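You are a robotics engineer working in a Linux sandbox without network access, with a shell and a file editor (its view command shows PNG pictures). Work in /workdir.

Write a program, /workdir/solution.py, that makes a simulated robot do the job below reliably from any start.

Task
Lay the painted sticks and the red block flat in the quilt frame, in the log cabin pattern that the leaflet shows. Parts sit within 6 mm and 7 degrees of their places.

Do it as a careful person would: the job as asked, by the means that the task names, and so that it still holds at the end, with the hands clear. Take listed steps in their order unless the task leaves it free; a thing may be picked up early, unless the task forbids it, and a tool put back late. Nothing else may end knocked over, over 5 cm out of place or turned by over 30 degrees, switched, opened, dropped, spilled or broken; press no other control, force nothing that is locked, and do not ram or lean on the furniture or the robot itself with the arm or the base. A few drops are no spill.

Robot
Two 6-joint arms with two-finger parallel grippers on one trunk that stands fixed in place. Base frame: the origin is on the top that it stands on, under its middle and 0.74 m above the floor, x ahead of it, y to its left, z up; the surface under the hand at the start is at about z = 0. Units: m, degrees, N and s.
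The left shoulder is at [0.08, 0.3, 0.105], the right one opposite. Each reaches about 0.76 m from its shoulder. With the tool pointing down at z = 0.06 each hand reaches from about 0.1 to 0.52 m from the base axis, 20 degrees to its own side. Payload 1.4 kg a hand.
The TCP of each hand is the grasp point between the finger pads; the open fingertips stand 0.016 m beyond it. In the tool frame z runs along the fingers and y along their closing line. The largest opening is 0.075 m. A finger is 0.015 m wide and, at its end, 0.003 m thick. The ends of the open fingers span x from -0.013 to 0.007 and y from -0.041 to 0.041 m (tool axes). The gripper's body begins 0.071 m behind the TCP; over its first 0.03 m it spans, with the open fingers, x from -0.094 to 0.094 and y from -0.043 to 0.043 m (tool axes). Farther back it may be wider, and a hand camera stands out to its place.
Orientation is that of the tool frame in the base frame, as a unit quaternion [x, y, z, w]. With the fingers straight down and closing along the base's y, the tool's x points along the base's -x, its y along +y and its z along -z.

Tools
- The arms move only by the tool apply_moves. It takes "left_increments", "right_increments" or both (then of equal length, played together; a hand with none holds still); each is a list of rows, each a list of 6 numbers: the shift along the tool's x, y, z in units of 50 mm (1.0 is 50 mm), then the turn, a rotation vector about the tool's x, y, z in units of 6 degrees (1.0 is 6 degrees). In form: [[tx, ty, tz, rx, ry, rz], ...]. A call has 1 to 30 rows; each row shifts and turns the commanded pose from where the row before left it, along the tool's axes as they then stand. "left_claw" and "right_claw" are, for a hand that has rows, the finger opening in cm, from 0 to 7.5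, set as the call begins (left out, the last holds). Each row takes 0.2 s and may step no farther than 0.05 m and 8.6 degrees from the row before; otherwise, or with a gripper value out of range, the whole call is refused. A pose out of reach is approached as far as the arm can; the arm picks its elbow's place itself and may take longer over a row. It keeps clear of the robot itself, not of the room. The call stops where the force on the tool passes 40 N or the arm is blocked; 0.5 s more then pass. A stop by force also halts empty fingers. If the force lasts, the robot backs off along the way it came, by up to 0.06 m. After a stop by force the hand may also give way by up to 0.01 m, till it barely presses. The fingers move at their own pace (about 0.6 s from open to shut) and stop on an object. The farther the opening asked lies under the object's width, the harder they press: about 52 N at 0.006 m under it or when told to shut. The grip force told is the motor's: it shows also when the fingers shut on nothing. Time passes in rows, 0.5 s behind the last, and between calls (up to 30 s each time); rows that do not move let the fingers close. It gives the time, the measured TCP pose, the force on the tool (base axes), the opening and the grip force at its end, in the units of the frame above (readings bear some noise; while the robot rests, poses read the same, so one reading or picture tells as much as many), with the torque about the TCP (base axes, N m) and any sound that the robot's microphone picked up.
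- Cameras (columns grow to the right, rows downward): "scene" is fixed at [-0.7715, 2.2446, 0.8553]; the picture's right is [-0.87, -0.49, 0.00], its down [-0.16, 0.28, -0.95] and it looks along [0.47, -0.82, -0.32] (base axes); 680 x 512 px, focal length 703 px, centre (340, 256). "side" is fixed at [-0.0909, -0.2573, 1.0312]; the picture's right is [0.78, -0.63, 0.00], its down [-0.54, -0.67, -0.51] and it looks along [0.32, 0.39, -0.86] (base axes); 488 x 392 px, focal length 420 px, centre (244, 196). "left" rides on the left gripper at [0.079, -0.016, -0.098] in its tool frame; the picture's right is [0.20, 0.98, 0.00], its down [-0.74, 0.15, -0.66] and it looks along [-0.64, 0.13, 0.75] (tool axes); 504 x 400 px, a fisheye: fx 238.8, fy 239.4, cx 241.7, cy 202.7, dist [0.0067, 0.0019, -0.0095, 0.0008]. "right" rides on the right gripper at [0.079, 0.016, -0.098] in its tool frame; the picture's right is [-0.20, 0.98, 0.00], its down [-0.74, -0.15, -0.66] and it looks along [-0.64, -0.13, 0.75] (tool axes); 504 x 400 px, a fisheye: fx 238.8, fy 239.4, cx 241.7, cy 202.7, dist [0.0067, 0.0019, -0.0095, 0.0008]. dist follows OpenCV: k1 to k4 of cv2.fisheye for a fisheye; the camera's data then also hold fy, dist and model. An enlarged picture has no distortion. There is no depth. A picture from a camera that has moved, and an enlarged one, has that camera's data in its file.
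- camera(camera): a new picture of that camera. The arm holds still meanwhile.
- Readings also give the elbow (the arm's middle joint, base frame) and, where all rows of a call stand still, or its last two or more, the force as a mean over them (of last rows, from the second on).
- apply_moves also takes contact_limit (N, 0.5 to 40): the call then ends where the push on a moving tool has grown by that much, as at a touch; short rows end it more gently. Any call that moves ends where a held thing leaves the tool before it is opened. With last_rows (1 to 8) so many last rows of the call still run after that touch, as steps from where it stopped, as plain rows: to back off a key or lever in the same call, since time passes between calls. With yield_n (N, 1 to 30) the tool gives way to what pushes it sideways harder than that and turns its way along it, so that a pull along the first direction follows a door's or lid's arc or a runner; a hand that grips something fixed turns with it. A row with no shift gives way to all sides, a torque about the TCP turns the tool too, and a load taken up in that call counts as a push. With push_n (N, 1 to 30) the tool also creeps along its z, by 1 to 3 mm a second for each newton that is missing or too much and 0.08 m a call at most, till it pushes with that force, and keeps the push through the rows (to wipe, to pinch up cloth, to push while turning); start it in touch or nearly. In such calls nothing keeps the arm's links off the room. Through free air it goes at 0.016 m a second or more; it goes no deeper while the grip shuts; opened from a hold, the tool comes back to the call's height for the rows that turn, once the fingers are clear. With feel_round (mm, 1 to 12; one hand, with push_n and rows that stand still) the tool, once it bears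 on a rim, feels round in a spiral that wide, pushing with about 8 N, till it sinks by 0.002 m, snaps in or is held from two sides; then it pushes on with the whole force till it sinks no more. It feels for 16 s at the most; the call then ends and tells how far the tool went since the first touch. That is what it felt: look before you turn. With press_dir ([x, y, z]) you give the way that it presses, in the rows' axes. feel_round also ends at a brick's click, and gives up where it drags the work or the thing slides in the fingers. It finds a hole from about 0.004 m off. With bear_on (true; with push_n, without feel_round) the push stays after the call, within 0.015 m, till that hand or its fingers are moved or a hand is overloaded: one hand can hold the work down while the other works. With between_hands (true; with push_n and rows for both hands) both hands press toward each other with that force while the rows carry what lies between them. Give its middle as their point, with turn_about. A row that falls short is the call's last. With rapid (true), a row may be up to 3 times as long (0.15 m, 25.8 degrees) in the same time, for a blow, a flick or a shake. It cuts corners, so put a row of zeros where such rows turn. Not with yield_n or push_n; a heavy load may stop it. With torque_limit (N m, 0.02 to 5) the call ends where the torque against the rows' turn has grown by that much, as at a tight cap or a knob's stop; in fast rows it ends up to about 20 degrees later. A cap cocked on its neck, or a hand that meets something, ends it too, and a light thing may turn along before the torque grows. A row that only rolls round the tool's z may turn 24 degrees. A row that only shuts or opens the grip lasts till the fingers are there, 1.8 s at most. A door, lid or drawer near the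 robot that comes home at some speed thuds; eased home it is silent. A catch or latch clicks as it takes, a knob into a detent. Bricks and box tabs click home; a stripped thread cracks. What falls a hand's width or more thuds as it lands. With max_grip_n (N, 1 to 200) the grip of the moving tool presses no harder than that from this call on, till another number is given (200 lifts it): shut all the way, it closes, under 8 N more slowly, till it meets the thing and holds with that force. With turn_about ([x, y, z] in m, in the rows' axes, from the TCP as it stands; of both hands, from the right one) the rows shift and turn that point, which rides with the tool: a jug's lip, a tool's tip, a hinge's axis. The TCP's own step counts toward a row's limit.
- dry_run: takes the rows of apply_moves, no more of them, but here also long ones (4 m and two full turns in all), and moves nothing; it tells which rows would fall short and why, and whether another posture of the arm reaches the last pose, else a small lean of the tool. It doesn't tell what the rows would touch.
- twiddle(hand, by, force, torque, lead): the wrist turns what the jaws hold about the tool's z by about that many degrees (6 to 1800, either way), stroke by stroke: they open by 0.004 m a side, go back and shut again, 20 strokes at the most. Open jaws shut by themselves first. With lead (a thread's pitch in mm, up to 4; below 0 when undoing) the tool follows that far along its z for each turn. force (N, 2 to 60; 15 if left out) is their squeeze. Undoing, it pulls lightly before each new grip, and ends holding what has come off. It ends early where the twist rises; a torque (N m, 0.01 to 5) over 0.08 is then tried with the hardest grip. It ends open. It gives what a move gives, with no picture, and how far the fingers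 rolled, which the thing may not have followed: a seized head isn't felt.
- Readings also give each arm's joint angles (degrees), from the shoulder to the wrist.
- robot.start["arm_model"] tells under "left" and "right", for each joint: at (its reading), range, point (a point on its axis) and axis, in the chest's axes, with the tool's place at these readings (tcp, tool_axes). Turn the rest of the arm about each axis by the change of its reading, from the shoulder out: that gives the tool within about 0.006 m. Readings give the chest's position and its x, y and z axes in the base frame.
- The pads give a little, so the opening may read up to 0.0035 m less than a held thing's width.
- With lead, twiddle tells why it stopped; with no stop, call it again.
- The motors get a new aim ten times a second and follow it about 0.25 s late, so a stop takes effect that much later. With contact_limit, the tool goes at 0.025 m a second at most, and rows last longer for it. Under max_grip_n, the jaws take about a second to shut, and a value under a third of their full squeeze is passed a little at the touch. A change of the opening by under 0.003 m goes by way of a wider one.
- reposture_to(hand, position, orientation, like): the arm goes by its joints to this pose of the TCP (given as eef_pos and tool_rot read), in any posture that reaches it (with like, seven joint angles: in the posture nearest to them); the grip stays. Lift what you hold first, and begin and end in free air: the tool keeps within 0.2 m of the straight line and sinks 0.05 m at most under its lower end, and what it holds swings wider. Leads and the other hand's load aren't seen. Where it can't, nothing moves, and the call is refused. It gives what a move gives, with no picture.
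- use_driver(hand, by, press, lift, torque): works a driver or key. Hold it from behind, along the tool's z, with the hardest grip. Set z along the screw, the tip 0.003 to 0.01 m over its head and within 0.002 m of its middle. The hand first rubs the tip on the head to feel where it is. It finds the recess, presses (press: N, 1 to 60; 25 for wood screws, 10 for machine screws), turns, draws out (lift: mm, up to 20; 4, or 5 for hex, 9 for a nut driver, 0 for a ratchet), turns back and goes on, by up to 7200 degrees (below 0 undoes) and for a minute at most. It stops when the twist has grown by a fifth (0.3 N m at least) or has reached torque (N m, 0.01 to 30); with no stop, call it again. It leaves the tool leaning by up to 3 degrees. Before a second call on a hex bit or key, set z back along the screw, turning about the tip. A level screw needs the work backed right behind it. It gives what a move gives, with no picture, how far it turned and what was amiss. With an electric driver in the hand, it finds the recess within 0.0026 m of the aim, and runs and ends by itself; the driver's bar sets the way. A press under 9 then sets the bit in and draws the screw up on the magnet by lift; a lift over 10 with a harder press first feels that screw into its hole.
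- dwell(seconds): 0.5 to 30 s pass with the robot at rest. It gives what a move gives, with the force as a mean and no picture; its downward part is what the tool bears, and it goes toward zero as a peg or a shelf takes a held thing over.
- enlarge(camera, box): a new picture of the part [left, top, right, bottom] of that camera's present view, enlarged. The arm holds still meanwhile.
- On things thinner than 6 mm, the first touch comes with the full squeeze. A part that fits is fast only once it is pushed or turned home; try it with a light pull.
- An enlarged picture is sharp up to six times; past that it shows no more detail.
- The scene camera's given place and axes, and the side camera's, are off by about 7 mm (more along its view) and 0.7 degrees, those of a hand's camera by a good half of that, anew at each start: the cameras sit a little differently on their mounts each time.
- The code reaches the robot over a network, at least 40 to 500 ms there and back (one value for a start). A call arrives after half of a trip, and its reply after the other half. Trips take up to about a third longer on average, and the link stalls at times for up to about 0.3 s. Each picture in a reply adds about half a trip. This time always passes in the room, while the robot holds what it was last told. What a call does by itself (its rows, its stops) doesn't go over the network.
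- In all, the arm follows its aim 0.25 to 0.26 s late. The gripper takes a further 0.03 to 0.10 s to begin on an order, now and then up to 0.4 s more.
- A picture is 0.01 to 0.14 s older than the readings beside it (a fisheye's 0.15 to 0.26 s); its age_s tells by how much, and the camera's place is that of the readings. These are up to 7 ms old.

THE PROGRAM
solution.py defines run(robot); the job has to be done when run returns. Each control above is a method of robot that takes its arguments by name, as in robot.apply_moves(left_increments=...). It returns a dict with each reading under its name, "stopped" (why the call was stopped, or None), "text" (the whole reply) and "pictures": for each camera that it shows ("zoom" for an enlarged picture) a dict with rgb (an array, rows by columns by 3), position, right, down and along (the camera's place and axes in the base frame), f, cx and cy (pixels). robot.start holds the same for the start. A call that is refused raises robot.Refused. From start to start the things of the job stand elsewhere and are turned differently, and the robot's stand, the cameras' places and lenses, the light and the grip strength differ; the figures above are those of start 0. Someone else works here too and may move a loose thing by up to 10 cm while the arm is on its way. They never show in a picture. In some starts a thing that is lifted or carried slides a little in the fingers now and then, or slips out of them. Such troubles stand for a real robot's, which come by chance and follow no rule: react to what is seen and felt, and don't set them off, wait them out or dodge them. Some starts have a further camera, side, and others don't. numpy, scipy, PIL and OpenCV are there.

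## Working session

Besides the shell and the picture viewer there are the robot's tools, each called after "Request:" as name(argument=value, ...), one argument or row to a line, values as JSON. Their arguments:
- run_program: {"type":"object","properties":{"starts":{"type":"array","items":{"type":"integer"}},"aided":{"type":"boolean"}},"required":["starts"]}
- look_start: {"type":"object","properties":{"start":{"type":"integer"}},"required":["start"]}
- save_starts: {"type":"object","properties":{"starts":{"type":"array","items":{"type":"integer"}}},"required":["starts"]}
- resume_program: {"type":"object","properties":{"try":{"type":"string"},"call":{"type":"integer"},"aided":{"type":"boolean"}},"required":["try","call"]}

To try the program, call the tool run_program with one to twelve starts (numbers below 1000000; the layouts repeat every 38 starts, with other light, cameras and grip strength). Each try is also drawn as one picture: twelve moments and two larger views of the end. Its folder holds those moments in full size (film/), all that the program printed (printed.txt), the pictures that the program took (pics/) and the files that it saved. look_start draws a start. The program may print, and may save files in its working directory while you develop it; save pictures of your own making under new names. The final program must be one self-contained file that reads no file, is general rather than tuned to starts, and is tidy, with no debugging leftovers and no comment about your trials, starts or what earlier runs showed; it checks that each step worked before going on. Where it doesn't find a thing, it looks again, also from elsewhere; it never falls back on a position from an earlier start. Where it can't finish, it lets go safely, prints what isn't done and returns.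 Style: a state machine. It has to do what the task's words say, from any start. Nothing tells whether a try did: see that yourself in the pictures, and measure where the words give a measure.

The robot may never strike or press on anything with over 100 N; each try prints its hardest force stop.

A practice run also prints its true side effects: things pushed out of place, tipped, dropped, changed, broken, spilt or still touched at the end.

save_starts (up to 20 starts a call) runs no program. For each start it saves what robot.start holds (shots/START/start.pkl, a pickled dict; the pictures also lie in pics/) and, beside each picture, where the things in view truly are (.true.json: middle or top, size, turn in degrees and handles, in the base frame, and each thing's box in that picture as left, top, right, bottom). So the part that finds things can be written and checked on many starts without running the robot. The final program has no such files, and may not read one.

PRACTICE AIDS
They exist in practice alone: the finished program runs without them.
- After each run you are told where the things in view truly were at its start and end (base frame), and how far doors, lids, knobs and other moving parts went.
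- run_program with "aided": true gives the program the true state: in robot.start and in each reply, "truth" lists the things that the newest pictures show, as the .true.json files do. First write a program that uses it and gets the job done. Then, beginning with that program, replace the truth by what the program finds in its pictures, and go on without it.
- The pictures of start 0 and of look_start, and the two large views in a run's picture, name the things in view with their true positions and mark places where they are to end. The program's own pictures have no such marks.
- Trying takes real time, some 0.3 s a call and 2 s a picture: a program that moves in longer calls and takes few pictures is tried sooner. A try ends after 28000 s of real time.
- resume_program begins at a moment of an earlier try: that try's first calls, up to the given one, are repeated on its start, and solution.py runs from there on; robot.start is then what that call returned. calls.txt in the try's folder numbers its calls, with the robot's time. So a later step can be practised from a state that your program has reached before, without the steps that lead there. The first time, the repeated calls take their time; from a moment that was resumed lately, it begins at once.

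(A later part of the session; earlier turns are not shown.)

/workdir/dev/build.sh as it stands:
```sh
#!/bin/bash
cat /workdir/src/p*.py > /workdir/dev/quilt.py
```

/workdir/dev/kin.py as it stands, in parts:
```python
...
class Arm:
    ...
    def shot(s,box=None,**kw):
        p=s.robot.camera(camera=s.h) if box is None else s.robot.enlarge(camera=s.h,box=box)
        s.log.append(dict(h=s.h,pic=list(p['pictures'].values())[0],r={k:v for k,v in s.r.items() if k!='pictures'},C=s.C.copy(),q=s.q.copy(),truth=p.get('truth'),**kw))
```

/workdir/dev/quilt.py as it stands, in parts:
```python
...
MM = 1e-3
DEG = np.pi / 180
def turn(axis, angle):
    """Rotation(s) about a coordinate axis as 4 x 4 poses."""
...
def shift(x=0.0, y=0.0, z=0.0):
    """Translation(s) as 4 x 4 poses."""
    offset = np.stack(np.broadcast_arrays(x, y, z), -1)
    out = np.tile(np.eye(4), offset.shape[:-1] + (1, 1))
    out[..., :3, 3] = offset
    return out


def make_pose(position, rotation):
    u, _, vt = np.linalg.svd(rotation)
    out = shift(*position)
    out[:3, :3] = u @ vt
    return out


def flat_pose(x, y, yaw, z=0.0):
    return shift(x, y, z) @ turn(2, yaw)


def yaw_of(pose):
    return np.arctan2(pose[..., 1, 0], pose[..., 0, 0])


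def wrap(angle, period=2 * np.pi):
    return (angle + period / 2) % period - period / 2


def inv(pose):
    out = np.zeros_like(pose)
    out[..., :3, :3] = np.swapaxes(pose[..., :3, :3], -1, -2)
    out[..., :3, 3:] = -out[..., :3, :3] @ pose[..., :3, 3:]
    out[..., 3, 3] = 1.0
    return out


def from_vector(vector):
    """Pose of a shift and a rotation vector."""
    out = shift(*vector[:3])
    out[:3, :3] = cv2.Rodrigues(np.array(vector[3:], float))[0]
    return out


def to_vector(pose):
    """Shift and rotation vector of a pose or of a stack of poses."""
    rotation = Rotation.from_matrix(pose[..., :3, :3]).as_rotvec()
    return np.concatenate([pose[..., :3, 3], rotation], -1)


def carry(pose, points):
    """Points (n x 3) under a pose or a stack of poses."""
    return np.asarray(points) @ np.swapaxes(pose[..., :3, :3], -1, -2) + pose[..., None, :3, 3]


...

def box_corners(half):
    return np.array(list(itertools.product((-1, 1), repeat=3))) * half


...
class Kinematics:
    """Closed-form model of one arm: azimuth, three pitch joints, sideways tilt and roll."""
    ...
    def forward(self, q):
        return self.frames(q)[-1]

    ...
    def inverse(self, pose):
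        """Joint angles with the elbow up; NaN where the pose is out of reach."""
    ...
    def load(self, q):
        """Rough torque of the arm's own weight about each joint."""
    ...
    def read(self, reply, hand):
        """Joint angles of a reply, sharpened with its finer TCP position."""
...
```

View /workdir/v/a.png

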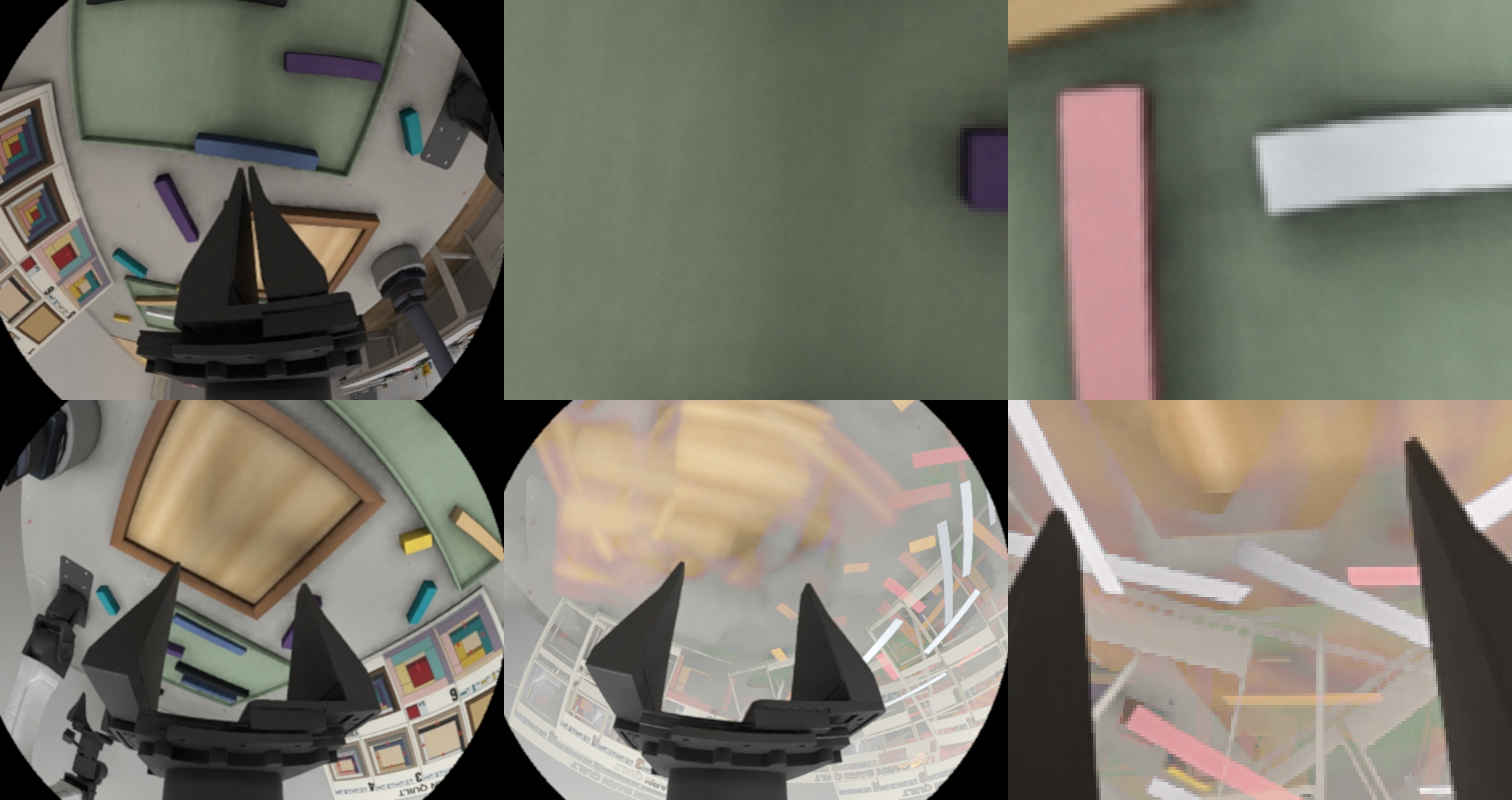

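```bash
cd /workdir && python3 - <<'E'
s=open('src/p10_geometry.py').read()
s=s.replace('''    """Pose of a shift and a rotation vector."""
    out = shift(*vector[:3])
    out[:3, :3] = cv2.Rodrigues(np.array(vector[3:], float))[0]
    return out
''','''    """Pose(s) of a shift and a rotation vector."""
    vector = np.array(vector, float)
    out = shift(*np.moveaxis(vector[..., :3], -1, 0))
    rotation = Rotation.from_rotvec(vector[..., 3:].reshape(-1, 3)).as_matrix()
    out[..., :3, :3] = rotation.reshape(out[..., :3, :3].shape)
    return out
''')
s=s.replace('''    rotation = Rotation.from_matrix(pose[..., :3, :3]).as_rotvec()
    return np.concatenate([pose[..., :3, 3], rotation], -1)
''','''    rotation = Rotation.from_matrix(pose[..., :3, :3].reshape(-1, 3, 3)).as_rotvec()
    return np.concatenate([pose[..., :3, 3], rotation.reshape(pose.shape[:-2] + (3,))], -1)
''')
s=s.replace('''def box_corners(half):''','''def grid(*axes):
    """All combinations of the values, one array for each axis."""
    return [values.ravel() for values in np.meshgrid(*axes, indexing="ij")]


def box_corners(half):''')
s=s.replace("    return np.array(list(itertools.product((-1, 1), repeat=3))) * half","    return np.stack(grid(*[(-1, 1)] * 3), -1) * half")
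open('src/p10_geometry.py','w').write(s)
E
cat > src/p30_things.py <<'E'
# --------------------------------------------------------------------------- things

# Colours of upward faces, as multiples of the table's grey.
PAINTS = {
    "red": (1.07, 0.23, 0.30), "yellow": (1.42, 1.23, 0.55), "teal": (0.30, 0.95, 1.06),
    "pink": (1.45, 1.06, 1.14), "purple": (0.56, 0.43, 0.75), "beige": (1.25, 1.08, 0.84),
    "blue": (0.58, 0.72, 1.01), "white": (1.40, 1.41, 1.49), "black": (0.25, 0.25, 0.26),
    "brown": (0.86, 0.65, 0.50), "green": (0.84, 0.95, 0.84), "grey": (0.92, 0.92, 0.92),
}
SECTION = 18 * MM
FRAME_OUTER, FRAME_INNER = 106.5 * MM, 90.45 * MM
FRAME_FLOOR, FRAME_TOP = 11.1 * MM, 20 * MM
TRAY_FLOOR = 5 * MM


class Outline:
    """The edge of a painted rectangle that faces up, as points with outward normals."""

    def __init__(self, half_x, half_y, z, paint):
        self.half, self.z, self.paint = np.array([half_x, half_y]), z, paint
        points, normals, sides = [], [], []
        for side, (out, along) in enumerate([(half_x, half_y), (half_y, half_x)] * 2):
            steps = np.linspace(-1, 1, int(np.clip(along / (2 * MM), 6, 36))) * (along - 2.5 * MM)
            facing = turn(2, side * np.pi / 2)
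            points.append(carry(facing, np.stack(np.broadcast_arrays(out, steps, z), -1)))
            normals += [facing[:3, 0]] * len(steps)
            sides += [side] * len(steps)
        self.points, self.normals, self.sides = np.vstack(points), np.array(normals), np.array(sides)


@dataclass(eq=False)
class Thing:
    """Something on the table: its outlines, its solid boxes (pose, half sizes) and its pose."""

    name: str
    outlines: list
    boxes: list
    period: float = np.pi
    rest: float = 0.0
    pose: np.ndarray = None

    def solids(self, pose=None):
        pose = self.pose if pose is None else pose
        return [] if pose is None else [(pose @ place, half) for place, half in self.boxes]


def rim_boxes(half_x, half_y, width, height):
    return [(turn(2, side * np.pi / 2) @ shift(out - width / 2, 0, height / 2),
             np.array([width / 2, along, height / 2]))
            for side, (out, along) in enumerate([(half_x, half_y), (half_y, half_x)] * 2)]


def make_frame():
    outlines = [Outline(FRAME_OUTER, FRAME_OUTER, FRAME_TOP, "brown"),
                Outline(FRAME_INNER, FRAME_INNER, FRAME_FLOOR, "beige")]
    boxes = rim_boxes(FRAME_OUTER, FRAME_OUTER, FRAME_OUTER - FRAME_INNER, FRAME_TOP)
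    return Thing("quilt frame", outlines, boxes, period=np.pi / 2)


class Part(Thing):
    """A stick or the block. Its slot is its pose in the frame, with y towards the middle."""

    def __init__(self, name, paint, length, width, slot):
        self.paint, self.slot = paint, slot
        self.half = np.array([length, width, SECTION]) / 2
        super().__init__(name, [Outline(*self.half, paint)], [(np.eye(4), self.half)],
                         period=np.pi / 2 if length == width else np.pi, rest=SECTION / 2)


def make_parts():
    """The leaflet's parts in its order: ring by ring from the outside, the block last."""
    parts, level = [], FRAME_FLOOR + SECTION / 2
    rings = [("black", "white"), ("blue", "beige"), ("purple", "pink"), ("teal", "yellow")]
    for ring, (dark, light) in enumerate(rings):
        span = (10 - 2 * ring) * SECTION
        wall = FRAME_INNER - ring * SECTION
        sides = [("long", dark, 0, 0.0), ("short", dark, 1, -0.5),
                 ("long", light, 1, -0.5), ("short", light, 2, 0.0)]
        for side, (size, paint, shorter, along) in enumerate(sides):
            slot = turn(2, -(side + 1) * np.pi / 2) @ shift(along * SECTION, SECTION / 2 - wall, level)
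            parts.append(Part(f"{size} {paint} stick", paint, span - shorter * SECTION, SECTION, slot))
    return parts + [Part("red block", "red", 2 * SECTION, 2 * SECTION, shift(z=level))]


E
cat > src/p40_vision.py <<'E'
# --------------------------------------------------------------------------- vision

def tone(colours):
    """Hue and brightness in a space where paints lie about one unit of noise wide."""
    lifted = np.asarray(colours, np.float32) + 0.06
    total = lifted.sum(-1)
    return np.stack([20 * (lifted[..., 0] - lifted[..., 2]) / total,
                     50 * lifted[..., 1] / total, 3.2 * np.log(total)], -1)


TONES = {paint: tone(colour) for paint, colour in PAINTS.items()}


def likeness(tones, paint):
    return np.exp(-0.5 * ((tones - TONES[paint]) ** 2).sum(-1))


def sample(image, pixels):
    """Values between the pixels; NaN outside the picture."""
    return cv2.remap(image, pixels.astype(np.float32), None, cv2.INTER_LINEAR,
                     borderMode=cv2.BORDER_CONSTANT, borderValue=(np.nan,) * 4)


def blocked(points, eye, solids):
    """Which points one of the boxes hides from the eye."""
    hidden = np.zeros(points.shape[:-1], bool)
    for pose, half in solids:
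        start = (points - pose[:3, 3]) @ pose[:3, :3]
        way = (eye - points) @ pose[:3, :3] + 1e-9
        near, far = (-half - start) / way, (half - start) / way
        enter, leave = np.minimum(near, far).max(-1), np.maximum(near, far).min(-1)
        hidden |= (np.maximum(enter, 0) < leave) & (enter < 1)
    return hidden


class Lens:
    """A hand camera's fisheye."""

    def __init__(self, data):
        self.focal = np.array([data["f"], data.get("fy", data["f"])])
        self.centre = np.array([data["cx"], data["cy"]]) - 0.5
        self.bend = np.r_[np.array(data["dist"])[::-1], 1.0]
        rows, columns = data["rgb"].shape[:2]
        self.all_rays = self.rays(np.stack(np.meshgrid(np.arange(columns), np.arange(rows)), -1))

    def project(self, points):
        radius = np.hypot(points[..., 0], points[..., 1]) + 1e-12
        angle = np.minimum(np.arctan2(radius, points[..., 2]), 1.5)
        scale = angle * np.polyval(self.bend, angle ** 2) / radius
        return points[..., :2] * scale[..., None] * self.focal + self.centre

    def rays(self, pixels):
        flat = (pixels - self.centre) / self.focal
        angle = radius = np.linalg.norm(flat, axis=-1, keepdims=True) + 1e-12
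        for _ in range(4):
            angle = radius / np.polyval(self.bend, angle ** 2)
        return np.concatenate([flat * np.sin(angle) / radius, np.cos(angle)], -1)


@dataclass
class Fit:
    """Where a thing appears to be, and how well the picture bears that out."""

    pose: np.ndarray
    weight: np.ndarray
    pull: np.ndarray
    visible: np.ndarray
    support: np.ndarray
    strain: float

    def good(self, sides=3, share=0.7):
        found = (self.visible > 0.25) & (self.support > 0.5 * self.visible)
        return (np.any(found.reshape(-1, 4).sum(1) >= sides) and self.strain < 5
                and self.support.sum() >= share * self.visible.sum())


class Picture:
    """A hand camera's picture in the table's light, with the gripper blanked out."""

    def __init__(self, rgb, lens, camera, hidden):
        self.lens, self.camera = lens, camera
        colours = cv2.GaussianBlur(rgb.astype(np.float32), (0, 0), 0.5)
        colours[hidden] = np.nan
        self.colours = colours / self.table_grey(colours)
        self.tones = tone(self.colours)
        self.labels = None

    def table_grey(self, colours):
        spots = colours[::5, ::5].reshape(-1, 3)
        rays = self.lens.all_rays[::5, ::5].reshape(-1, 3) @ self.camera[:3, :3].T
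        level = spots.mean(1)
        grey = (rays[:, 2] < -0.25) & (level > 60) & (np.ptp(spots, axis=1) < 0.16 * level)
        grey &= 2 * spots[:, 1] < 1.045 * (spots[:, 0] + spots[:, 2])
        return np.median(spots[grey], 0) if grey.sum() > 40 else np.full(3, 140, np.float32)

    def project(self, points):
        return self.lens.project((points - self.camera[:3, 3]) @ self.camera[:3, :3])

    def blobs(self, paint, height):
        """Borders of the patches of one paint, laid on the level plane at this height."""
        if self.labels is None:
            gaps = [((self.tones - known) ** 2).sum(-1) for known in TONES.values()]
            self.labels = np.where(np.min(gaps, 0) < 6, np.argmin(gaps, 0), -1)
        mask = (self.labels == list(TONES).index(paint)).astype(np.uint8)
        mask = cv2.morphologyEx(mask, cv2.MORPH_OPEN, np.ones((3, 3)))
        for contour in cv2.findContours(mask, cv2.RETR_EXTERNAL, cv2.CHAIN_APPROX_NONE)[0]:
            rays = self.lens.all_rays[contour[:, 0, 1], contour[:, 0, 0]] @ self.camera[:3, :3].T
            rays = rays[rays[:, 2] < -0.2]
            if len(rays) >= 20:
                yield self.camera[:2, 3] + rays[:, :2] * (height - self.camera[2, 3]) / rays[:, 2:]

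    def agreement(self, thing, poses, margin):
        """For each pose, how well the paints lie just inside the outlines and not outside."""
        total = 0.0
        for outline in thing.outlines:
            inside, outside = (
                likeness(sample(self.tones, self.project(carry(poses, points[::2]))), outline.paint)
                for points in (outline.points - margin * outline.normals,
                               outline.points + margin * outline.normals))
            total = total + np.nan_to_num(inside - outside - 0.1).mean(-1)
        return total / len(thing.outlines)

    def guesses(self, thing, margin):
        """Poses that set one of the thing's outlines into a corner of a patch of its paint."""
        yaws = np.arange(0, thing.period - 1e-6, 4 * DEG)
        turns = turn(2, yaws)
        for outline in thing.outlines:
            for blob in self.blobs(outline.paint, thing.rest + outline.z):
                local = blob @ turns[:, :2, :2]
                low, high = local.min(1) + outline.half, local.max(1) - outline.half
                if 0.5 < np.ptp(local, axis=1).max() / (2 * outline.half.max()) < 4:
                    xs, ys = np.stack([low, (low + high) / 2, high]).transpose(2, 0, 1)
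                    poses = (turns @ shift(xs[:, None], ys[None], thing.rest)).reshape(-1, 4, 4)
                    scores = self.agreement(thing, poses, margin)
                    yield scores.max(), poses[scores.argmax()]

    def edges(self, outline, pose, radius):
        """Offsets in pixels from the outline's points to the edges found, with their slopes."""
        points = carry(pose, outline.points)
        pixels = self.project(points)
        slopes = np.stack([self.project(points + 1e-5 * axis) - pixels for axis in pose[:3, :3].T], -1) / 1e-5
        along = np.einsum("nij,nj->ni", slopes, np.cross(outline.normals, (0, 0, 1)))
        across = along[:, ::-1] * (1, -1) / (np.linalg.norm(along, axis=1, keepdims=True) + 1e-9)
        slopes = np.einsum("ni,nij->nj", across, slopes)
        outward = np.sign((slopes * outline.normals).sum(1))[:, None]
        step = 1.0 if radius > 3 else 0.5
        steps = np.arange(-radius - 4 * step, radius + 4.5 * step, step)
        line = pixels[:, None] + steps[:, None] * (across * outward)[:, None]
        like = likeness(sample(self.tones, line), outline.paint)
        inside, outside = (like[:, :-8] + like[:, 1:-7]) / 2, (like[:, 8:] + like[:, 7:-1]) / 2
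        if radius > 3:
            score = (like[:, 2:-6] + inside - like[:, 6:-2] - outside) / 2
            least = 0.12
        else:
            colours = sample(self.colours, line)
            score = np.linalg.norm(colours[:, 5:-3] - colours[:, 3:-5], axis=-1) * (inside > 0.03)
            least = 0.05
        steps, rows = steps[4:-4], np.arange(len(points))
        visible = np.isfinite(inside + outside)[:, len(steps) // 2]
        best = np.nan_to_num(score * (1 - 0.3 * (steps / radius) ** 2)).argmax(1).clip(1, len(steps) - 2)
        before, peak, after = (score[rows, best + k] for k in (-1, 0, 1))
        part = 0.5 * (before - after) / np.minimum(before - 2 * peak + after, -1e-6)
        offsets = np.where((peak > least) & (np.abs(part) < 1), steps[best] + step * part, np.nan)
        slopes = slopes * outward
        return offsets, np.hstack([slopes, np.cross(outline.points, slopes)]), visible

    def fit(self, thing, guess, spread, reach, solids=()):
        """Draw the outlines onto the picture's edges, from a guess with this spread (6 values)."""
        prior = np.diag(1 / np.asarray(spread, float) ** 2)
        sides = np.concatenate([line.sides + 4 * k for k, line in enumerate(thing.outlines)])
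        points = np.vstack([line.points + 1.5 * MM * line.normals for line in thing.outlines])
        inner = np.vstack([line.points - 1.5 * MM * line.normals for line in thing.outlines])
        radii = [round(reach * 0.65 ** k) for k in (0, 0, 1, 2, 3, 4, 5) if reach * 0.65 ** k > 3.5]
        pose = guess
        for radius in radii + [3, 2, 2]:
            found = [self.edges(outline, pose, radius) for outline in thing.outlines]
            offsets, slopes, visible = (np.concatenate(column) for column in zip(*found))
            raised = pose @ shift(z=1 * MM)
            visible &= ~blocked(carry(raised, inner), self.camera[:3, 3], [*solids, *thing.solids(pose)])
            visible &= ~blocked(carry(raised, points), self.camera[:3, 3], solids)
            used = visible & np.isfinite(offsets)
            offsets, slopes, drift = offsets[used], slopes[used], to_vector(inv(guess) @ pose)
            scale = radius / 4 if radius > 2 else 0.35
            noise = scale ** 2 * (1 + 0.1 * np.bincount(sides[used])[sides[used]])
            change = np.zeros(6)
            for wide in (3, 2, 1.5, 1, 1):
                trust = 1 / (1 + ((offsets - slopes @ change) / (wide * scale)) ** 2) / noise
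                weight = slopes.T @ (slopes * trust[:, None])
                change = np.linalg.solve(weight + prior, slopes.T @ (trust * offsets) - prior @ drift)
            pose = pose @ from_vector(change)
        misses = offsets - slopes @ change
        count = np.bincount(sides)
        return Fit(pose, weight, slopes.T @ (trust * misses), np.bincount(sides, visible) / count,
                   np.bincount(sides[used], np.abs(misses) < 1, len(count)) / count,
                   np.abs((drift + change) / spread)[2:5].max())


E
dev/build.sh; cd dev; cat > t11.py <<'E'
# gripper silhouettes vs model
import pickle
from quilt import *
C=pickle.load(open('cams.pkl','rb'))
def ld(s): return pickle.load(open(f'../runs/008_start{s}/log.pkl','rb'))
def campose(p): return make_pose(p['position'],np.c_[p['right'],p['down'],p['along']])
FINGER=np.array([(7,0,16),(-5,0,16),(7,3,16),(-5,3,16),(10,7,-13),(-30,7,-13),(15,24,-54),(-30,24,-54),(15,0,-66),(-30,0,-66),(15,24,-66),(-30,24,-66)])*MM
ims=[]
for s,h in ((1,'left'),(1,'right'),(14,'left')):
    D=ld(s);k=Kinematics(D['start'],h);p=D['start']['pictures'][h];lens=Lens(p);m0=inv(k.forward(k.read(D['start'],h)))@campose(p)
    print(s,h,m0[:3,3]*1e3)
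    for kind,gap in (('cal',.075),('survey',.002)):
        I=np.max([l['pic']['rgb'] for l in D['log'] if l.get('kind')==kind and l['h']==h],0).copy()
        I=cv2.resize(I,None,fx=2,fy=2,interpolation=cv2.INTER_CUBIC)
        for sg in (1,-1):
            u=lens.project(carry(inv(m0),(FINGER+[0,gap/2,0])*[1,sg,1]))*2+.5
            cv2.polylines(I,[cv2.convexHull(u.astype(np.int32))],True,(255,0,0),1)
        ims.append(I[280:,130:880])
cv2.imwrite('../v/a.png',np.vstack([np.hstack(ims[i:i+2]) for i in (0,2)])[...,::-1])
for s in range(0,38):
    st=pickle.load(open(f'../shots/{s}/start.pkl','rb'));o=[]
    for h in ('left','right'):
        k=Kinematics(st,h);o+=list((inv(k.forward(k.read(st,h)))@campose(st['pictures'][h]))[:3,3]*1e3)
    if s<8: print(s,np.round(o,1))
E
python3 t11.py
```

```text
1 left [ 78.55761704 -16.14597552 -97.93694235]
1 right [ 79.35788468  15.99466734 -98.22069348]
14 left [ 78.44676643 -16.40063788 -97.57477864]
0 [ 78.4 -16.  -97.8  79.6  15.9 -98.1]
1 [ 78.6 -16.1 -97.9  79.4  16.  -98.2]
2 [ 78.8 -16.6 -98.   77.5  16.5 -98. ]
3 [ 78.7 -16.2 -97.6  79.7  16.  -97.9]
4 [ 78.4 -15.8 -97.7  79.9  16.3 -97.9]
5 [ 75.3 -15.5 -93.3  78.3  15.6 -97.9]
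6 [ 78.1 -16.5 -98.   78.8  17.5 -98.1]
7 [ 78.7 -15.7 -98.   79.8  15.5 -97.9]
```

View /workdir/v/a.png

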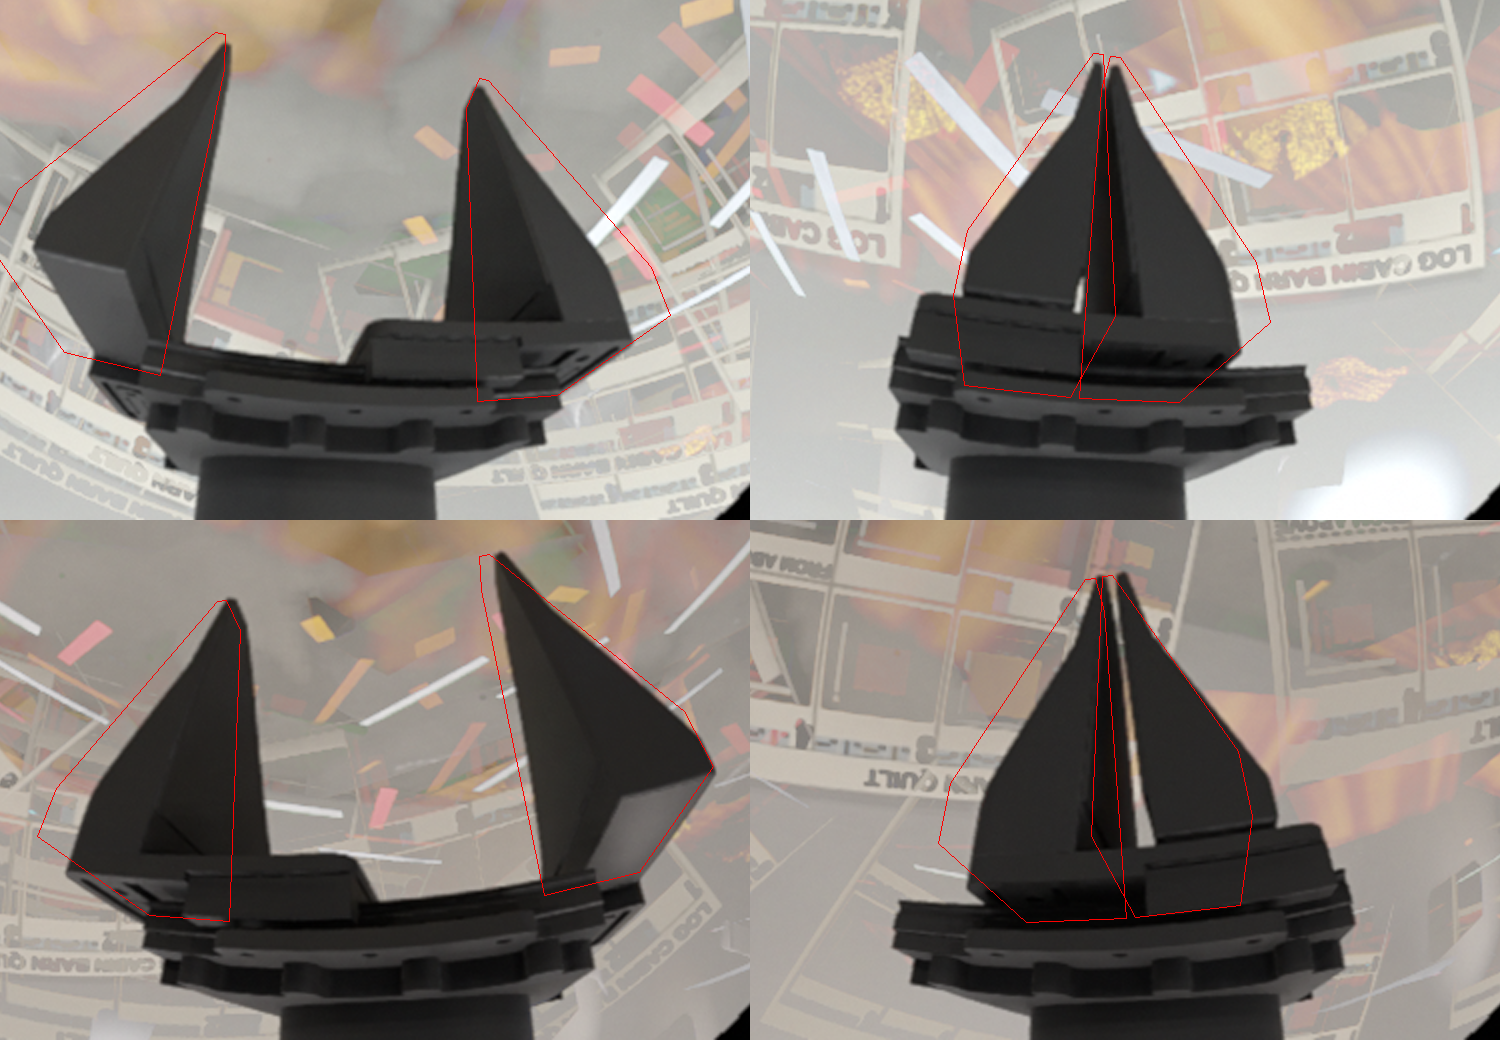

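```bash
cd /workdir && cat > src/p50_calibration.py <<'E'
# --------------------------------------------------------------------------- calibration

# One finger in tool axes, from its inner face outward, and the housing behind both.
FINGER = MM * np.array([(7, 0, 16), (-5, 0, 16), (7, 3, 16), (-5, 3, 16), (10, 7, -13), (-30, 7, -13),
                        (14, 22, -52), (-30, 22, -52), (14, 0, -66), (-30, 0, -66), (14, 22, -66)])
HOUSING = MM * np.stack(grid((-20, 24), (-52, 0, 52), (-60, -150)), -1)
FINGER_APEX = MM * np.array([6.0, 1.3, 16.0])


def both_fingers(points, opening):
    return (points + (0, opening / 2, 0)) * np.array([[(1, -1, 1)], [(1, 1, 1)]])


@dataclass
class Shot:
    """A picture with the arm's state: readings, each joint's last direction, finger opening."""

    model: "ArmModel"
    rgb: np.ndarray
    readings: np.ndarray
    trend: np.ndarray
    opening: float

    def picture(self):
        model = self.model
        camera = model.tool(self.readings, self.trend) @ model.mount()
        return Picture(self.rgb, model.lens, camera, model.blind_spot(self.opening))


class ArmModel:
    """Where an arm's tool and camera truly are, given its motors' readings."""

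    ZEROS, MOUNT, SAG, PLAY, STAND = np.split(np.arange(27), [6, 12, 18, 24])
    USUAL = np.r_[np.zeros(12), DEG * np.array([0, 0, 0, 0.2, 0.2, 0]),
                  DEG * np.array([0.15, 0.03, 0.03, 0.05, 0.08, 0.1]), 0, 0, 0]
    SPREAD = np.r_[[2.5 * DEG] * 6, [3.5 * MM] * 3, [0.4 * DEG] * 3,
                   DEG * np.array([0.01, 0.1, 0.25, 0.3, 0.3, 0.01]), [0.08 * DEG] * 6,
                   2 * MM, 0.3 * DEG, 0.3 * DEG]

    def __init__(self, start, hand):
        data = start["pictures"][hand]
        self.kinematics, self.lens = Kinematics(start, hand), Lens(data)
        camera = make_pose(data["position"], np.c_[data["right"], data["down"], data["along"]])
        self.given_mount = inv(self.kinematics.forward(self.kinematics.read(start, hand))) @ camera
        self.errors = self.USUAL.copy()
        self.fingertips = None
        rows, columns = data["rgb"].shape[:2]
        self.size = rows, columns
        self.border = self.lens.all_rays[..., 2] < np.cos(61 * DEG)

    def stand(self, errors):
        lift, roll, pitch = np.moveaxis(errors[..., self.STAND], -1, 0)
        x, y = self.kinematics.base
        return shift(x, y, lift) @ turn(0, roll) @ turn(1, pitch) @ shift(-x, -y)

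    def slack(self, joints, trend, errors):
        return (errors[..., self.ZEROS] + errors[..., self.SAG] * self.kinematics.load(joints)
                - errors[..., self.PLAY] * trend)

    def tool(self, readings, trend=0.0, errors=None):
        errors = self.errors if errors is None else errors
        return self.stand(errors) @ self.kinematics.forward(readings + self.slack(readings, trend, errors))

    def mount(self, errors=None):
        return self.given_mount @ from_vector((self.errors if errors is None else errors)[..., self.MOUNT])

    def readings_for(self, pose):
        """The readings at which the tool truly has this pose."""
        joints = self.kinematics.inverse(inv(self.stand(self.errors)) @ pose)
        return joints - self.slack(joints - self.errors[self.ZEROS], 0.0, self.errors)

    def blind_spot(self, opening):
        """The pixels that the gripper may cover, and those outside the lens's circle."""
        mask = np.zeros(self.size, np.uint8)
        for points in (*both_fingers(FINGER, opening), HOUSING):
            pixels = self.lens.project(carry(inv(self.mount()), points))
            cv2.fillConvexPoly(mask, cv2.convexHull(np.round(pixels).astype(np.int32)), 1)
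        margin = 7 if self.fingertips else 21
        return (cv2.dilate(mask, np.ones((margin, margin))) > 0) | self.border

    def tip_pixels(self, opening, errors):
        return self.lens.project(carry(inv(self.mount(errors)), both_fingers(FINGER_APEX, opening)[:, 0]))

    def find_fingertips(self, shots):
        """The open fingers are what stays dark in all pictures; note where their tips show."""
        grey = np.percentile([shot.rgb.mean(2) / np.median(shot.rgb) for shot in shots], 70, axis=0)
        offsets = np.stack(np.meshgrid(*[np.arange(-26, 26, 0.25)] * 2), -1)
        opening, tips = shots[-1].opening, []
        for expected in self.tip_pixels(opening, self.errors):
            patch = sample(grey.astype(np.float32), expected + offsets)
            dark = patch < (patch.min() + np.median(patch[:40])) / 2
            _, labels, stats, _ = cv2.connectedComponentsWithStats(dark.astype(np.uint8))
            finger = offsets[labels == 1 + stats[1:, cv2.CC_STAT_AREA].argmax()]
            tips.append(expected + finger[finger[:, 1] < finger[:, 1].min() + 1].mean(0))
        self.fingertips = opening, np.array(tips)


class Sighting:
    """A flat-lying thing as one shot shows it, with the weight that each direction deserves."""

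    NOISE = np.diag(np.r_[[0.3 * MM] * 3, [0.07 * DEG] * 3] ** 2)
    VAGUE = np.diag(np.r_[[30 * MM] * 3, [15 * DEG] * 3] ** -2.0)

    def __init__(self, thing, shot, picture, fit):
        self.thing, self.shot = thing, shot
        self.seen = inv(picture.camera) @ fit.pose
        covariance = np.linalg.inv(fit.weight + self.VAGUE)
        self.bias = covariance @ fit.pull
        lever = np.eye(6)
        lever[:3, 3:] = np.cross(np.eye(3), inv(self.seen)[:3, 3])
        self.root = np.linalg.cholesky(np.linalg.inv(covariance + lever @ self.NOISE @ lever.T)).T


def calibrate(models, sightings):
    """Solve the arms' errors: things lie flat, and mostly stay put from one sighting to the next."""
    size, count = len(ArmModel.USUAL), len(sightings)
    first = size * len(models)
    heights = np.array([each.thing.rest for each in sightings])
    seen, bias, root = (np.array([getattr(each, key) for each in sightings]) for key in ("seen", "bias", "root"))
    poses = np.array([each.shot.model.tool(each.shot.readings, each.shot.trend) @ each.shot.model.mount()
                      for each in sightings]) @ seen
    places = np.c_[poses[:, :2, 3], yaw_of(poses)]
    links, last = [], {}
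    for index, each in enumerate(sightings):
        if each.thing in last:
            links.append((last[each.thing], index))
        last[each.thing] = index
    nudges = 1e-5 * np.eye(size + 4, size + 3, -1)[:, None]
    for tolerance in (300, 100, 30, 15, 8, 5, 4, 4):
        normal, gradient = np.zeros((first + 3 * count,) * 2), np.zeros(first + 3 * count)

        def add(columns, slope, miss, limit=np.inf):
            trust = 1 / (1 + miss @ miss / limit ** 2) ** 2
            normal[np.ix_(columns, columns)] += trust * slope.T @ slope + 1e-3 * np.eye(len(columns))
            gradient[columns] += trust * slope.T @ miss

        for number, model in enumerate(models):
            own = number * size + np.arange(size)
            errors = model.errors + nudges[..., :size]
            add(own, np.diag(1 / model.SPREAD), (model.errors - model.USUAL) / model.SPREAD)
            if model.fingertips:
                opening, tips = model.fingertips
                misses = (model.tip_pixels(opening, errors[:size + 1, 0]) - tips).reshape(-1, 4) / 0.5
                add(own, (misses[1:] - misses[0]).T / 1e-5, misses[0])
            mine = [index for index, each in enumerate(sightings) if each.shot.model is model]
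            if not mine:
                continue
            readings, trends = (np.array([getattr(sightings[index].shot, key) for index in mine])
                                for key in ("readings", "trend"))
            cameras = model.tool(readings, trends, errors) @ model.mount(errors)
            flat = flat_pose(*np.moveaxis(places[mine] + nudges[..., size:], -1, 0), heights[mine])
            misses = np.einsum("nij,pnj->npi", root[mine], to_vector(inv(cameras @ seen[mine]) @ flat) - bias[mine])
            for index, miss in zip(mine, misses):
                add(np.r_[own, first + 3 * index + np.arange(3)], (miss[1:] - miss[0]).T / 1e-5, miss[0], 2 * tolerance)
        for before, after in links:
            scale = 1 / np.array([0.3 * MM, 0.3 * MM, 0.2 * DEG])
            moved = places[after] - places[before]
            moved[2] = wrap(moved[2], sightings[after].thing.period)
            add(first + np.add.outer([3 * before, 3 * after], np.arange(3)).ravel(),
                np.hstack([np.diag(-scale), np.diag(scale)]), moved * scale, tolerance)
        change = -np.linalg.solve(normal, gradient)
        for model, errors in zip(models, change[:first].reshape(-1, size)):
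            model.errors = model.errors + errors
        places += change[first:].reshape(-1, 3)
    return places


E
dev/build.sh; cd dev; cat > lib.py <<'E'
import pickle,time,sys,json,glob
from quilt import *
np.set_printoptions(precision=2,suppress=True,linewidth=180)
U=np.r_[[1e3]*3,[1/DEG]*3]
def ld(s): return pickle.load(open(f'/workdir/runs/008_start{s}/log.pkl','rb'))
def shots_of(D,hands=('left','right')):
    M={h:ArmModel(D['start'],h) for h in hands};S=[]
    for l in D['log']:
        if 'pic' in l and l['h'] in hands:
            m=M[l['h']];s=Shot(m,l['pic']['rgb'],m.kinematics.read(l['r'],l['h']),np.sign(l['qs'][-1]-l['qs'][-2]),l['r'][l['h']+'_finger_gap']);s.l=l;S.append(s)
    return M,S
def errs(m):
    e=m.errors;return ' '.join(str(x) for x in (e[:6]/DEG,e[6:12]*U,e[13:17]/DEG,e[18:24]/DEG,e[24:]*[1e3,1/DEG,1/DEG]))
def draw(I,pic,thing,pose,col=(255,0,0),k=1):
    for o in thing.outlines:
        for u in pic.project(carry(pose,o.points)): 
            if np.isfinite(u).all(): cv2.circle(I,tuple(int(round(x)) for x in ((u+.5)*k-.5)*16),8,col,-1,cv2.LINE_AA,4)
def save(ims,cols,f='/workdir/v/a.png',scale=1):
    ims=list(ims)
    while len(ims)%cols: ims.append(np.zeros_like(ims[0]))
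    M=np.vstack([np.hstack(ims[i:i+cols]) for i in range(0,len(ims),cols)])
    if scale!=1: M=cv2.resize(M,None,fx=scale,fy=scale,interpolation=cv2.INTER_AREA)
    cv2.imwrite(f,M[...,::-1])
E
cat > t12.py <<'E'
from lib import *
OUT={}
for s in [int(x) for x in sys.argv[1:]]:
    D=ld(s);M,S=shots_of(D);F=make_frame();t0=time.time()
    for m in M.values(): m.find_fingertips([x for x in S if x.model is m and x.opening>.07])
    for rnd,(spread,reach) in enumerate([([.04,.04,.025,4*DEG,4*DEG,8*DEG],40),([.02,.02,.004,.8*DEG,.8*DEG,5*DEG],15)]):
        G=[];bad=0
        for x in S:
            p=x.picture();gs=[g for g in p.guesses(F,6*MM) if .1<g[1][0,3]<.5 and abs(g[1][1,3])<.5]
            if not gs: continue
            sc,g=max(gs,key=lambda g:g[0]);f=p.fit(F,g,spread,reach)
            t=[t for t in x.l['truth'] if t['name']=='quilt frame']
            if f.good(): G.append(Sighting(F,x,p,f));x.f=f
            elif t and np.linalg.norm(p.camera[:3,3]-t[0]['centre'])<.33: bad+=1
        pl=calibrate(list(M.values()),G)
        print(s,rnd,[sum(g.shot.model is m for g in G) for m in M.values()],bad,'%.1fs'%(time.time()-t0),np.median(pl[:,:2],0)*1e3,np.abs(np.diff(pl[:,:2],axis=0)).max()*1e3)
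    print([t['centre'] for t in S[10].l['truth'] if t['name']=='quilt frame'])
    for m in M.values(): print('  ',errs(m),(m.tip_pixels(m.fingertips[0],m.errors)-m.fingertips[1]).ravel())
    OUT[s]={h:(m.errors,m.fingertips) for h,m in M.items()}
pickle.dump(OUT,open('cal.pkl','wb'))
E
python3 t12.py 1 7 14 22 2 11 28 0 12 18 33 37
```

```text
1 0 [9, 9] 2 8.9s [209.24  11.46] 0.6054147280429266
1 1 [9, 9] 2 17.9s [209.5  11.6] 0.5978822777511945
[[0.213, 0.009, 0.01]]
   [ 0.48  0.62 -0.85  0.97 -0.7   1.38] [ 0.49 -1.31 -3.57  0.05 -0.2   0.04] [0.02 0.18 0.6  0.25] [0.15 0.06 0.04 0.02 0.06 0.12] [ 0.59 -0.01 -1.  ] [ 0.19  0.11  0.24 -0.18]
   [ 2.06  0.63 -0.86 -0.51  2.48  0.56] [-3.13 -0.31  4.08 -0.53 -0.06 -0.18] [0.01 0.01 0.22 0.51] [0.1  0.05 0.04 0.09 0.13 0.11] [-0.13 -0.15 -0.61] [ 0.63 -0.22 -0.95  0.34]
7 0 [10, 9] 2 10.3s [ 326.02 -116.4 ] 1.9639527429460983
7 1 [10, 9] 2 20.0s [ 325.63 -116.35] 2.0397606183822914
[[0.33, -0.121, 0.01]]
   [ 1.05 -0.27 -0.76  4.75 -1.07 -5.09] [-2.86 -0.08  1.93 -0.13 -0.   -0.39] [0.04 0.03 0.64 0.2 ] [0.13 0.13 0.14 0.11 0.   0.28] [-5.36  0.35 -0.62] [-0.37 -0.01  0.    0.18]
   [-0.31 -0.35  0.92 -0.27 -2.18  0.35] [ 4.24 -1.22  4.35  0.32  0.25 -0.23] [ 0.07 -0.07  0.6   0.41] [ 0.18 -0.01 -0.02  0.11  0.24  0.21] [ 1.71 -0.03 -0.63] [ 0.09 -0.17 -0.34 -0.1 ]
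14 0 [10, 3] 1 8.7s [316.13  82.66] 0.4934633959011725
14 1 [10, 3] 1 16.1s [316.04  82.64] 0.4902772590870824
[[0.313, 0.083, 0.01]]
   [ 0.33 -0.01 -0.02 -0.46  0.4  -1.95] [ 3.86 -3.53  0.83  0.15 -0.1   0.1 ] [ 0.06 -0.04  0.47  0.44] [ 0.08  0.05 -0.    0.1   0.07  0.07] [-0.11  0.22 -0.75] [ 0.68 -0.05 -0.31 -0.28]
   [-1.42  1.87 -1.97  1.49 -1.26  3.27] [-1.37  2.46  2.13 -0.2   0.15 -1.04] [ 0.03 -0.09  0.2   0.19] [0.16 0.03 0.03 0.02 0.09 0.06] [ 0.47  0.13 -0.02] [ 0.24  0.8  -0.18 -0.71]
22 0 [10, 8] 3 10.0s [294.88 226.44] 0.43394286421843953
22 1 [10, 8] 3 19.8s [294.59 225.68] 0.4196495446201487
[[0.302, 0.223, 0.01]]
   [ 1.79 -0.67 -0.86  2.07  1.2  -2.9 ] [ 4.67 -1.77 -2.99 -0.67  0.01  0.17] [0.06 0.25 0.53 0.66] [0.18 0.   0.   0.04 0.06 0.06] [-1.11 -0.02 -0.4 ] [ 0.56 -0.06 -0.5   0.07]
   [ 1.57 -0.95 -1.12  0.31  1.04  3.42] [-4.76  2.47 -0.83  0.04 -0.08  0.05] [0.08 0.16 0.3  0.21] [ 0.18  0.02  0.07 -0.    0.01  0.05] [ 0.16  0.14 -0.39] [-0.18 -0.03  0.   -0.11]
2 0 [11, 6] 0 10.2s [347.37 252.25] 19.490417360202848
2 1 [10, 6] 0 19.9s [347.65 252.12] 19.50668207259776
[[0.341, 0.252, 0.01]]
   [ 0.32  0.71  0.47 -1.4   0.29 -1.81] [-0.58 -3.73  7.27 -0.11  0.   -0.34] [-0.01 -0.13  0.22  0.42] [0.11 0.1  0.04 0.09 0.09 0.12] [ 0.2  -0.28 -0.86] [ 0.54  0.38 -0.61 -0.31]
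   [ 0.03  1.5  -1.03 -0.15  0.13  0.46] [-1.92  2.72 -0.65  0.21 -0.08 -0.06] [-0.09  0.    0.27  0.24] [0.18 0.02 0.06 0.   0.03 0.1 ] [ 1.83 -0.17 -0.39] [ 0.06  0.08  0.06 -0.17]
11 0 [11, 5] 0 8.9s [292.51 320.92] 30.341786770120947
11 1 [11, 6] 0 17.4s [292.67 319.3 ] 30.40022166266454
[[0.303, 0.317, 0.01]]
   [ 1.45 -0.78  0.34  1.81  1.96  1.05] [ 2.36  0.53  3.45 -0.09  0.23  0.15] [0.08 0.02 0.64 0.19] [0.35 0.09 0.08 0.14 0.14 0.25] [-0.22  0.21 -0.38] [ 0.15  0.12  0.07 -0.17]
   [ 0.93 -0.44  0.8   1.64  1.32  0.39] [ 0.55  0.27 -3.85  0.31 -0.36 -0.12] [ 0.    0.11 -0.    0.2 ] [0.2  0.03 0.01 0.01 0.06 0.13] [ 1.3   0.3  -0.14] [ 0.05 -0.22 -0.22  0.37]
28 0 [9, 9] 3 9.6s [314.23 180.77] 172.6123062044972
28 1 [10, 4] 2 17.9s [314.21 181.47] 0.34197134590624456
[[0.327, 0.186, 0.01]]
   [ 0.27 -0.21  0.1   2.32  1.76 -1.38] [-0.04  1.05  3.13  0.67  0.09  0.03] [0.04 0.08 0.53 0.41] [0.14 0.05 0.02 0.04 0.09 0.12] [-1.81  0.29 -0.81] [ 0.21  0.14  0.06 -0.23]
   [-0.46 -0.72 -0.2   2.25  0.36 -3.06] [ 0.87 -0.33  6.17  0.07  0.15  0.29] [ 0.02 -0.02  0.19  0.2 ] [ 0.12  0.03  0.03  0.05 -0.01  0.08] [ 0.32 -0.04 -0.14] [ 0.11 -0.2  -0.11  0.19]
0 0 [11, 3] 1 9.0s [281.03 292.63] 0.35617299276191616
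0 1 [11, 2] 2 17.0s [281.1  292.57] 0.35905231840827057
[[0.278, 0.299, 0.01]]
   [-0.29  0.32 -0.84 -0.8   2.08 -1.74] [ 2.79 -0.79  1.32 -0.46  0.09  0.07] [0.04 0.12 0.38 0.17] [0.07 0.06 0.04 0.04 0.09 0.05] [-1.36  0.24 -1.08] [ 0.53  0.15 -0.76  0.17]
   [-1.78 -0.42 -0.21  1.02 -0.94  0.81] [-1.58 -0.86  4.54  0.03  0.01  0.18] [ 0.   -0.01  0.21  0.2 ] [0.14 0.03 0.03 0.05 0.06 0.04] [0.31 0.08 0.01] [ 0.1  -0.09 -0.11  0.07]
12 0 [10, 1] 1 8.2s [279.76 259.65] 0.311905534459922
12 1 [10, 7] 1 15.6s [281.51 270.69] 0.293430068067424
[[0.278, 0.277, 0.01]]
   [ 1.21 -0.01 -0.69 -0.78  5.4   1.79] [-0.87 -0.76 -1.22 -0.25 -0.27  0.04] [0.04 0.09 0.11 0.26] [ 0.11 -0.07 -0.02  0.05  0.11  0.3 ] [-0.74  0.36 -0.65] [ 0.84  0.47 -0.63 -0.14]
   [-0.33  2.61 -3.2   3.87  1.01  4.19] [ 0.16 -2.51  3.03  0.54 -0.22  0.05] [ 0.08 -0.16  0.06  0.14] [ 0.15  0.03  0.03 -0.03  0.09  0.16] [ 0.31 -0.31 -0.45] [-0.01 -0.17 -0.09  0.1 ]
18 0 [10, 1] 0 8.4s [322.62 286.27] 0.7346781832790472
18 1 [11, 7] 0 14.7s [322.23 287.04] 0.8638757540587738
[[0.327, 0.287, 0.01]]
   [ 0.23  0.13 -0.51  0.8   0.61  0.84] [ 0.15 -3.26  5.3   0.08 -0.1   0.02] [0.04 0.11 0.49 0.48] [0.17 0.08 0.02 0.05 0.07 0.03] [-1.18  0.1  -0.74] [ 0.93  0.35 -0.97 -0.16]
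   [ 1.12  0.42 -0.91  2.38  1.58  0.43] [ 0.11 -2.2   2.54  0.06 -0.25 -0.02] [ 0.07 -0.04  0.05  0.19] [ 0.13  0.02  0.03 -0.03  0.05  0.1 ] [ 0.67  0.02 -0.07] [ 0.11 -0.13 -0.07  0.11]
33 0 [10, 2] 1 6.7s [350.66 296.21] 0.7729528764110483
33 1 [10, 1] 1 13.3s [350.74 295.45] 0.7594641850988126
[[0.359, 0.29, 0.01]]
   [ 1.81  0.11 -0.1   1.44  0.99 -1.73] [ 0.87 -2.36  8.31 -0.2  -0.24 -0.02] [0.05 0.12 0.43 0.17] [ 0.17 -0.02 -0.06  0.07  0.06  0.03] [-0.09  0.24 -0.86] [ 0.75  0.32 -0.52 -0.1 ]
   [ 1.67 -2.12  0.19 -1.24  1.93 -1.88] [-2.23 -0.97  0.42  0.08 -0.08 -0.12] [-0.    0.01  0.2   0.2 ] [0.15 0.03 0.03 0.05 0.08 0.1 ] [-0.22 -0.   -0.05] [-0.02  0.02 -0.02 -0.02]
37 0 [10, 10] 1 8.3s [334.99 310.89] 0.48283004969618126
37 1 [10, 9] 0 18.6s [335.01 311.02] 0.49401491586897883
[[0.329, 0.302, 0.01]]
   [ 2.13  0.33 -0.99 -1.33  0.35 -1.13] [ 1.53  0.43  0.31 -0.04 -0.48 -0.19] [0.05 0.12 0.25 0.35] [0.22 0.04 0.03 0.08 0.13 0.19] [ 0.3   0.28 -0.85] [ 0.48  0.12  0.06 -0.27]
   [ 2.96  0.46 -1.24 -3.35  0.69  1.33] [-0.89 -5.59  4.52 -0.84 -0.22  0.04] [ 0.04 -0.13  0.28  0.28] [0.11 0.03 0.03 0.01 0.04 0.13] [-2.59 -0.01 -0.11] [ 0.01 -0.15 -0.03  0.05]
```

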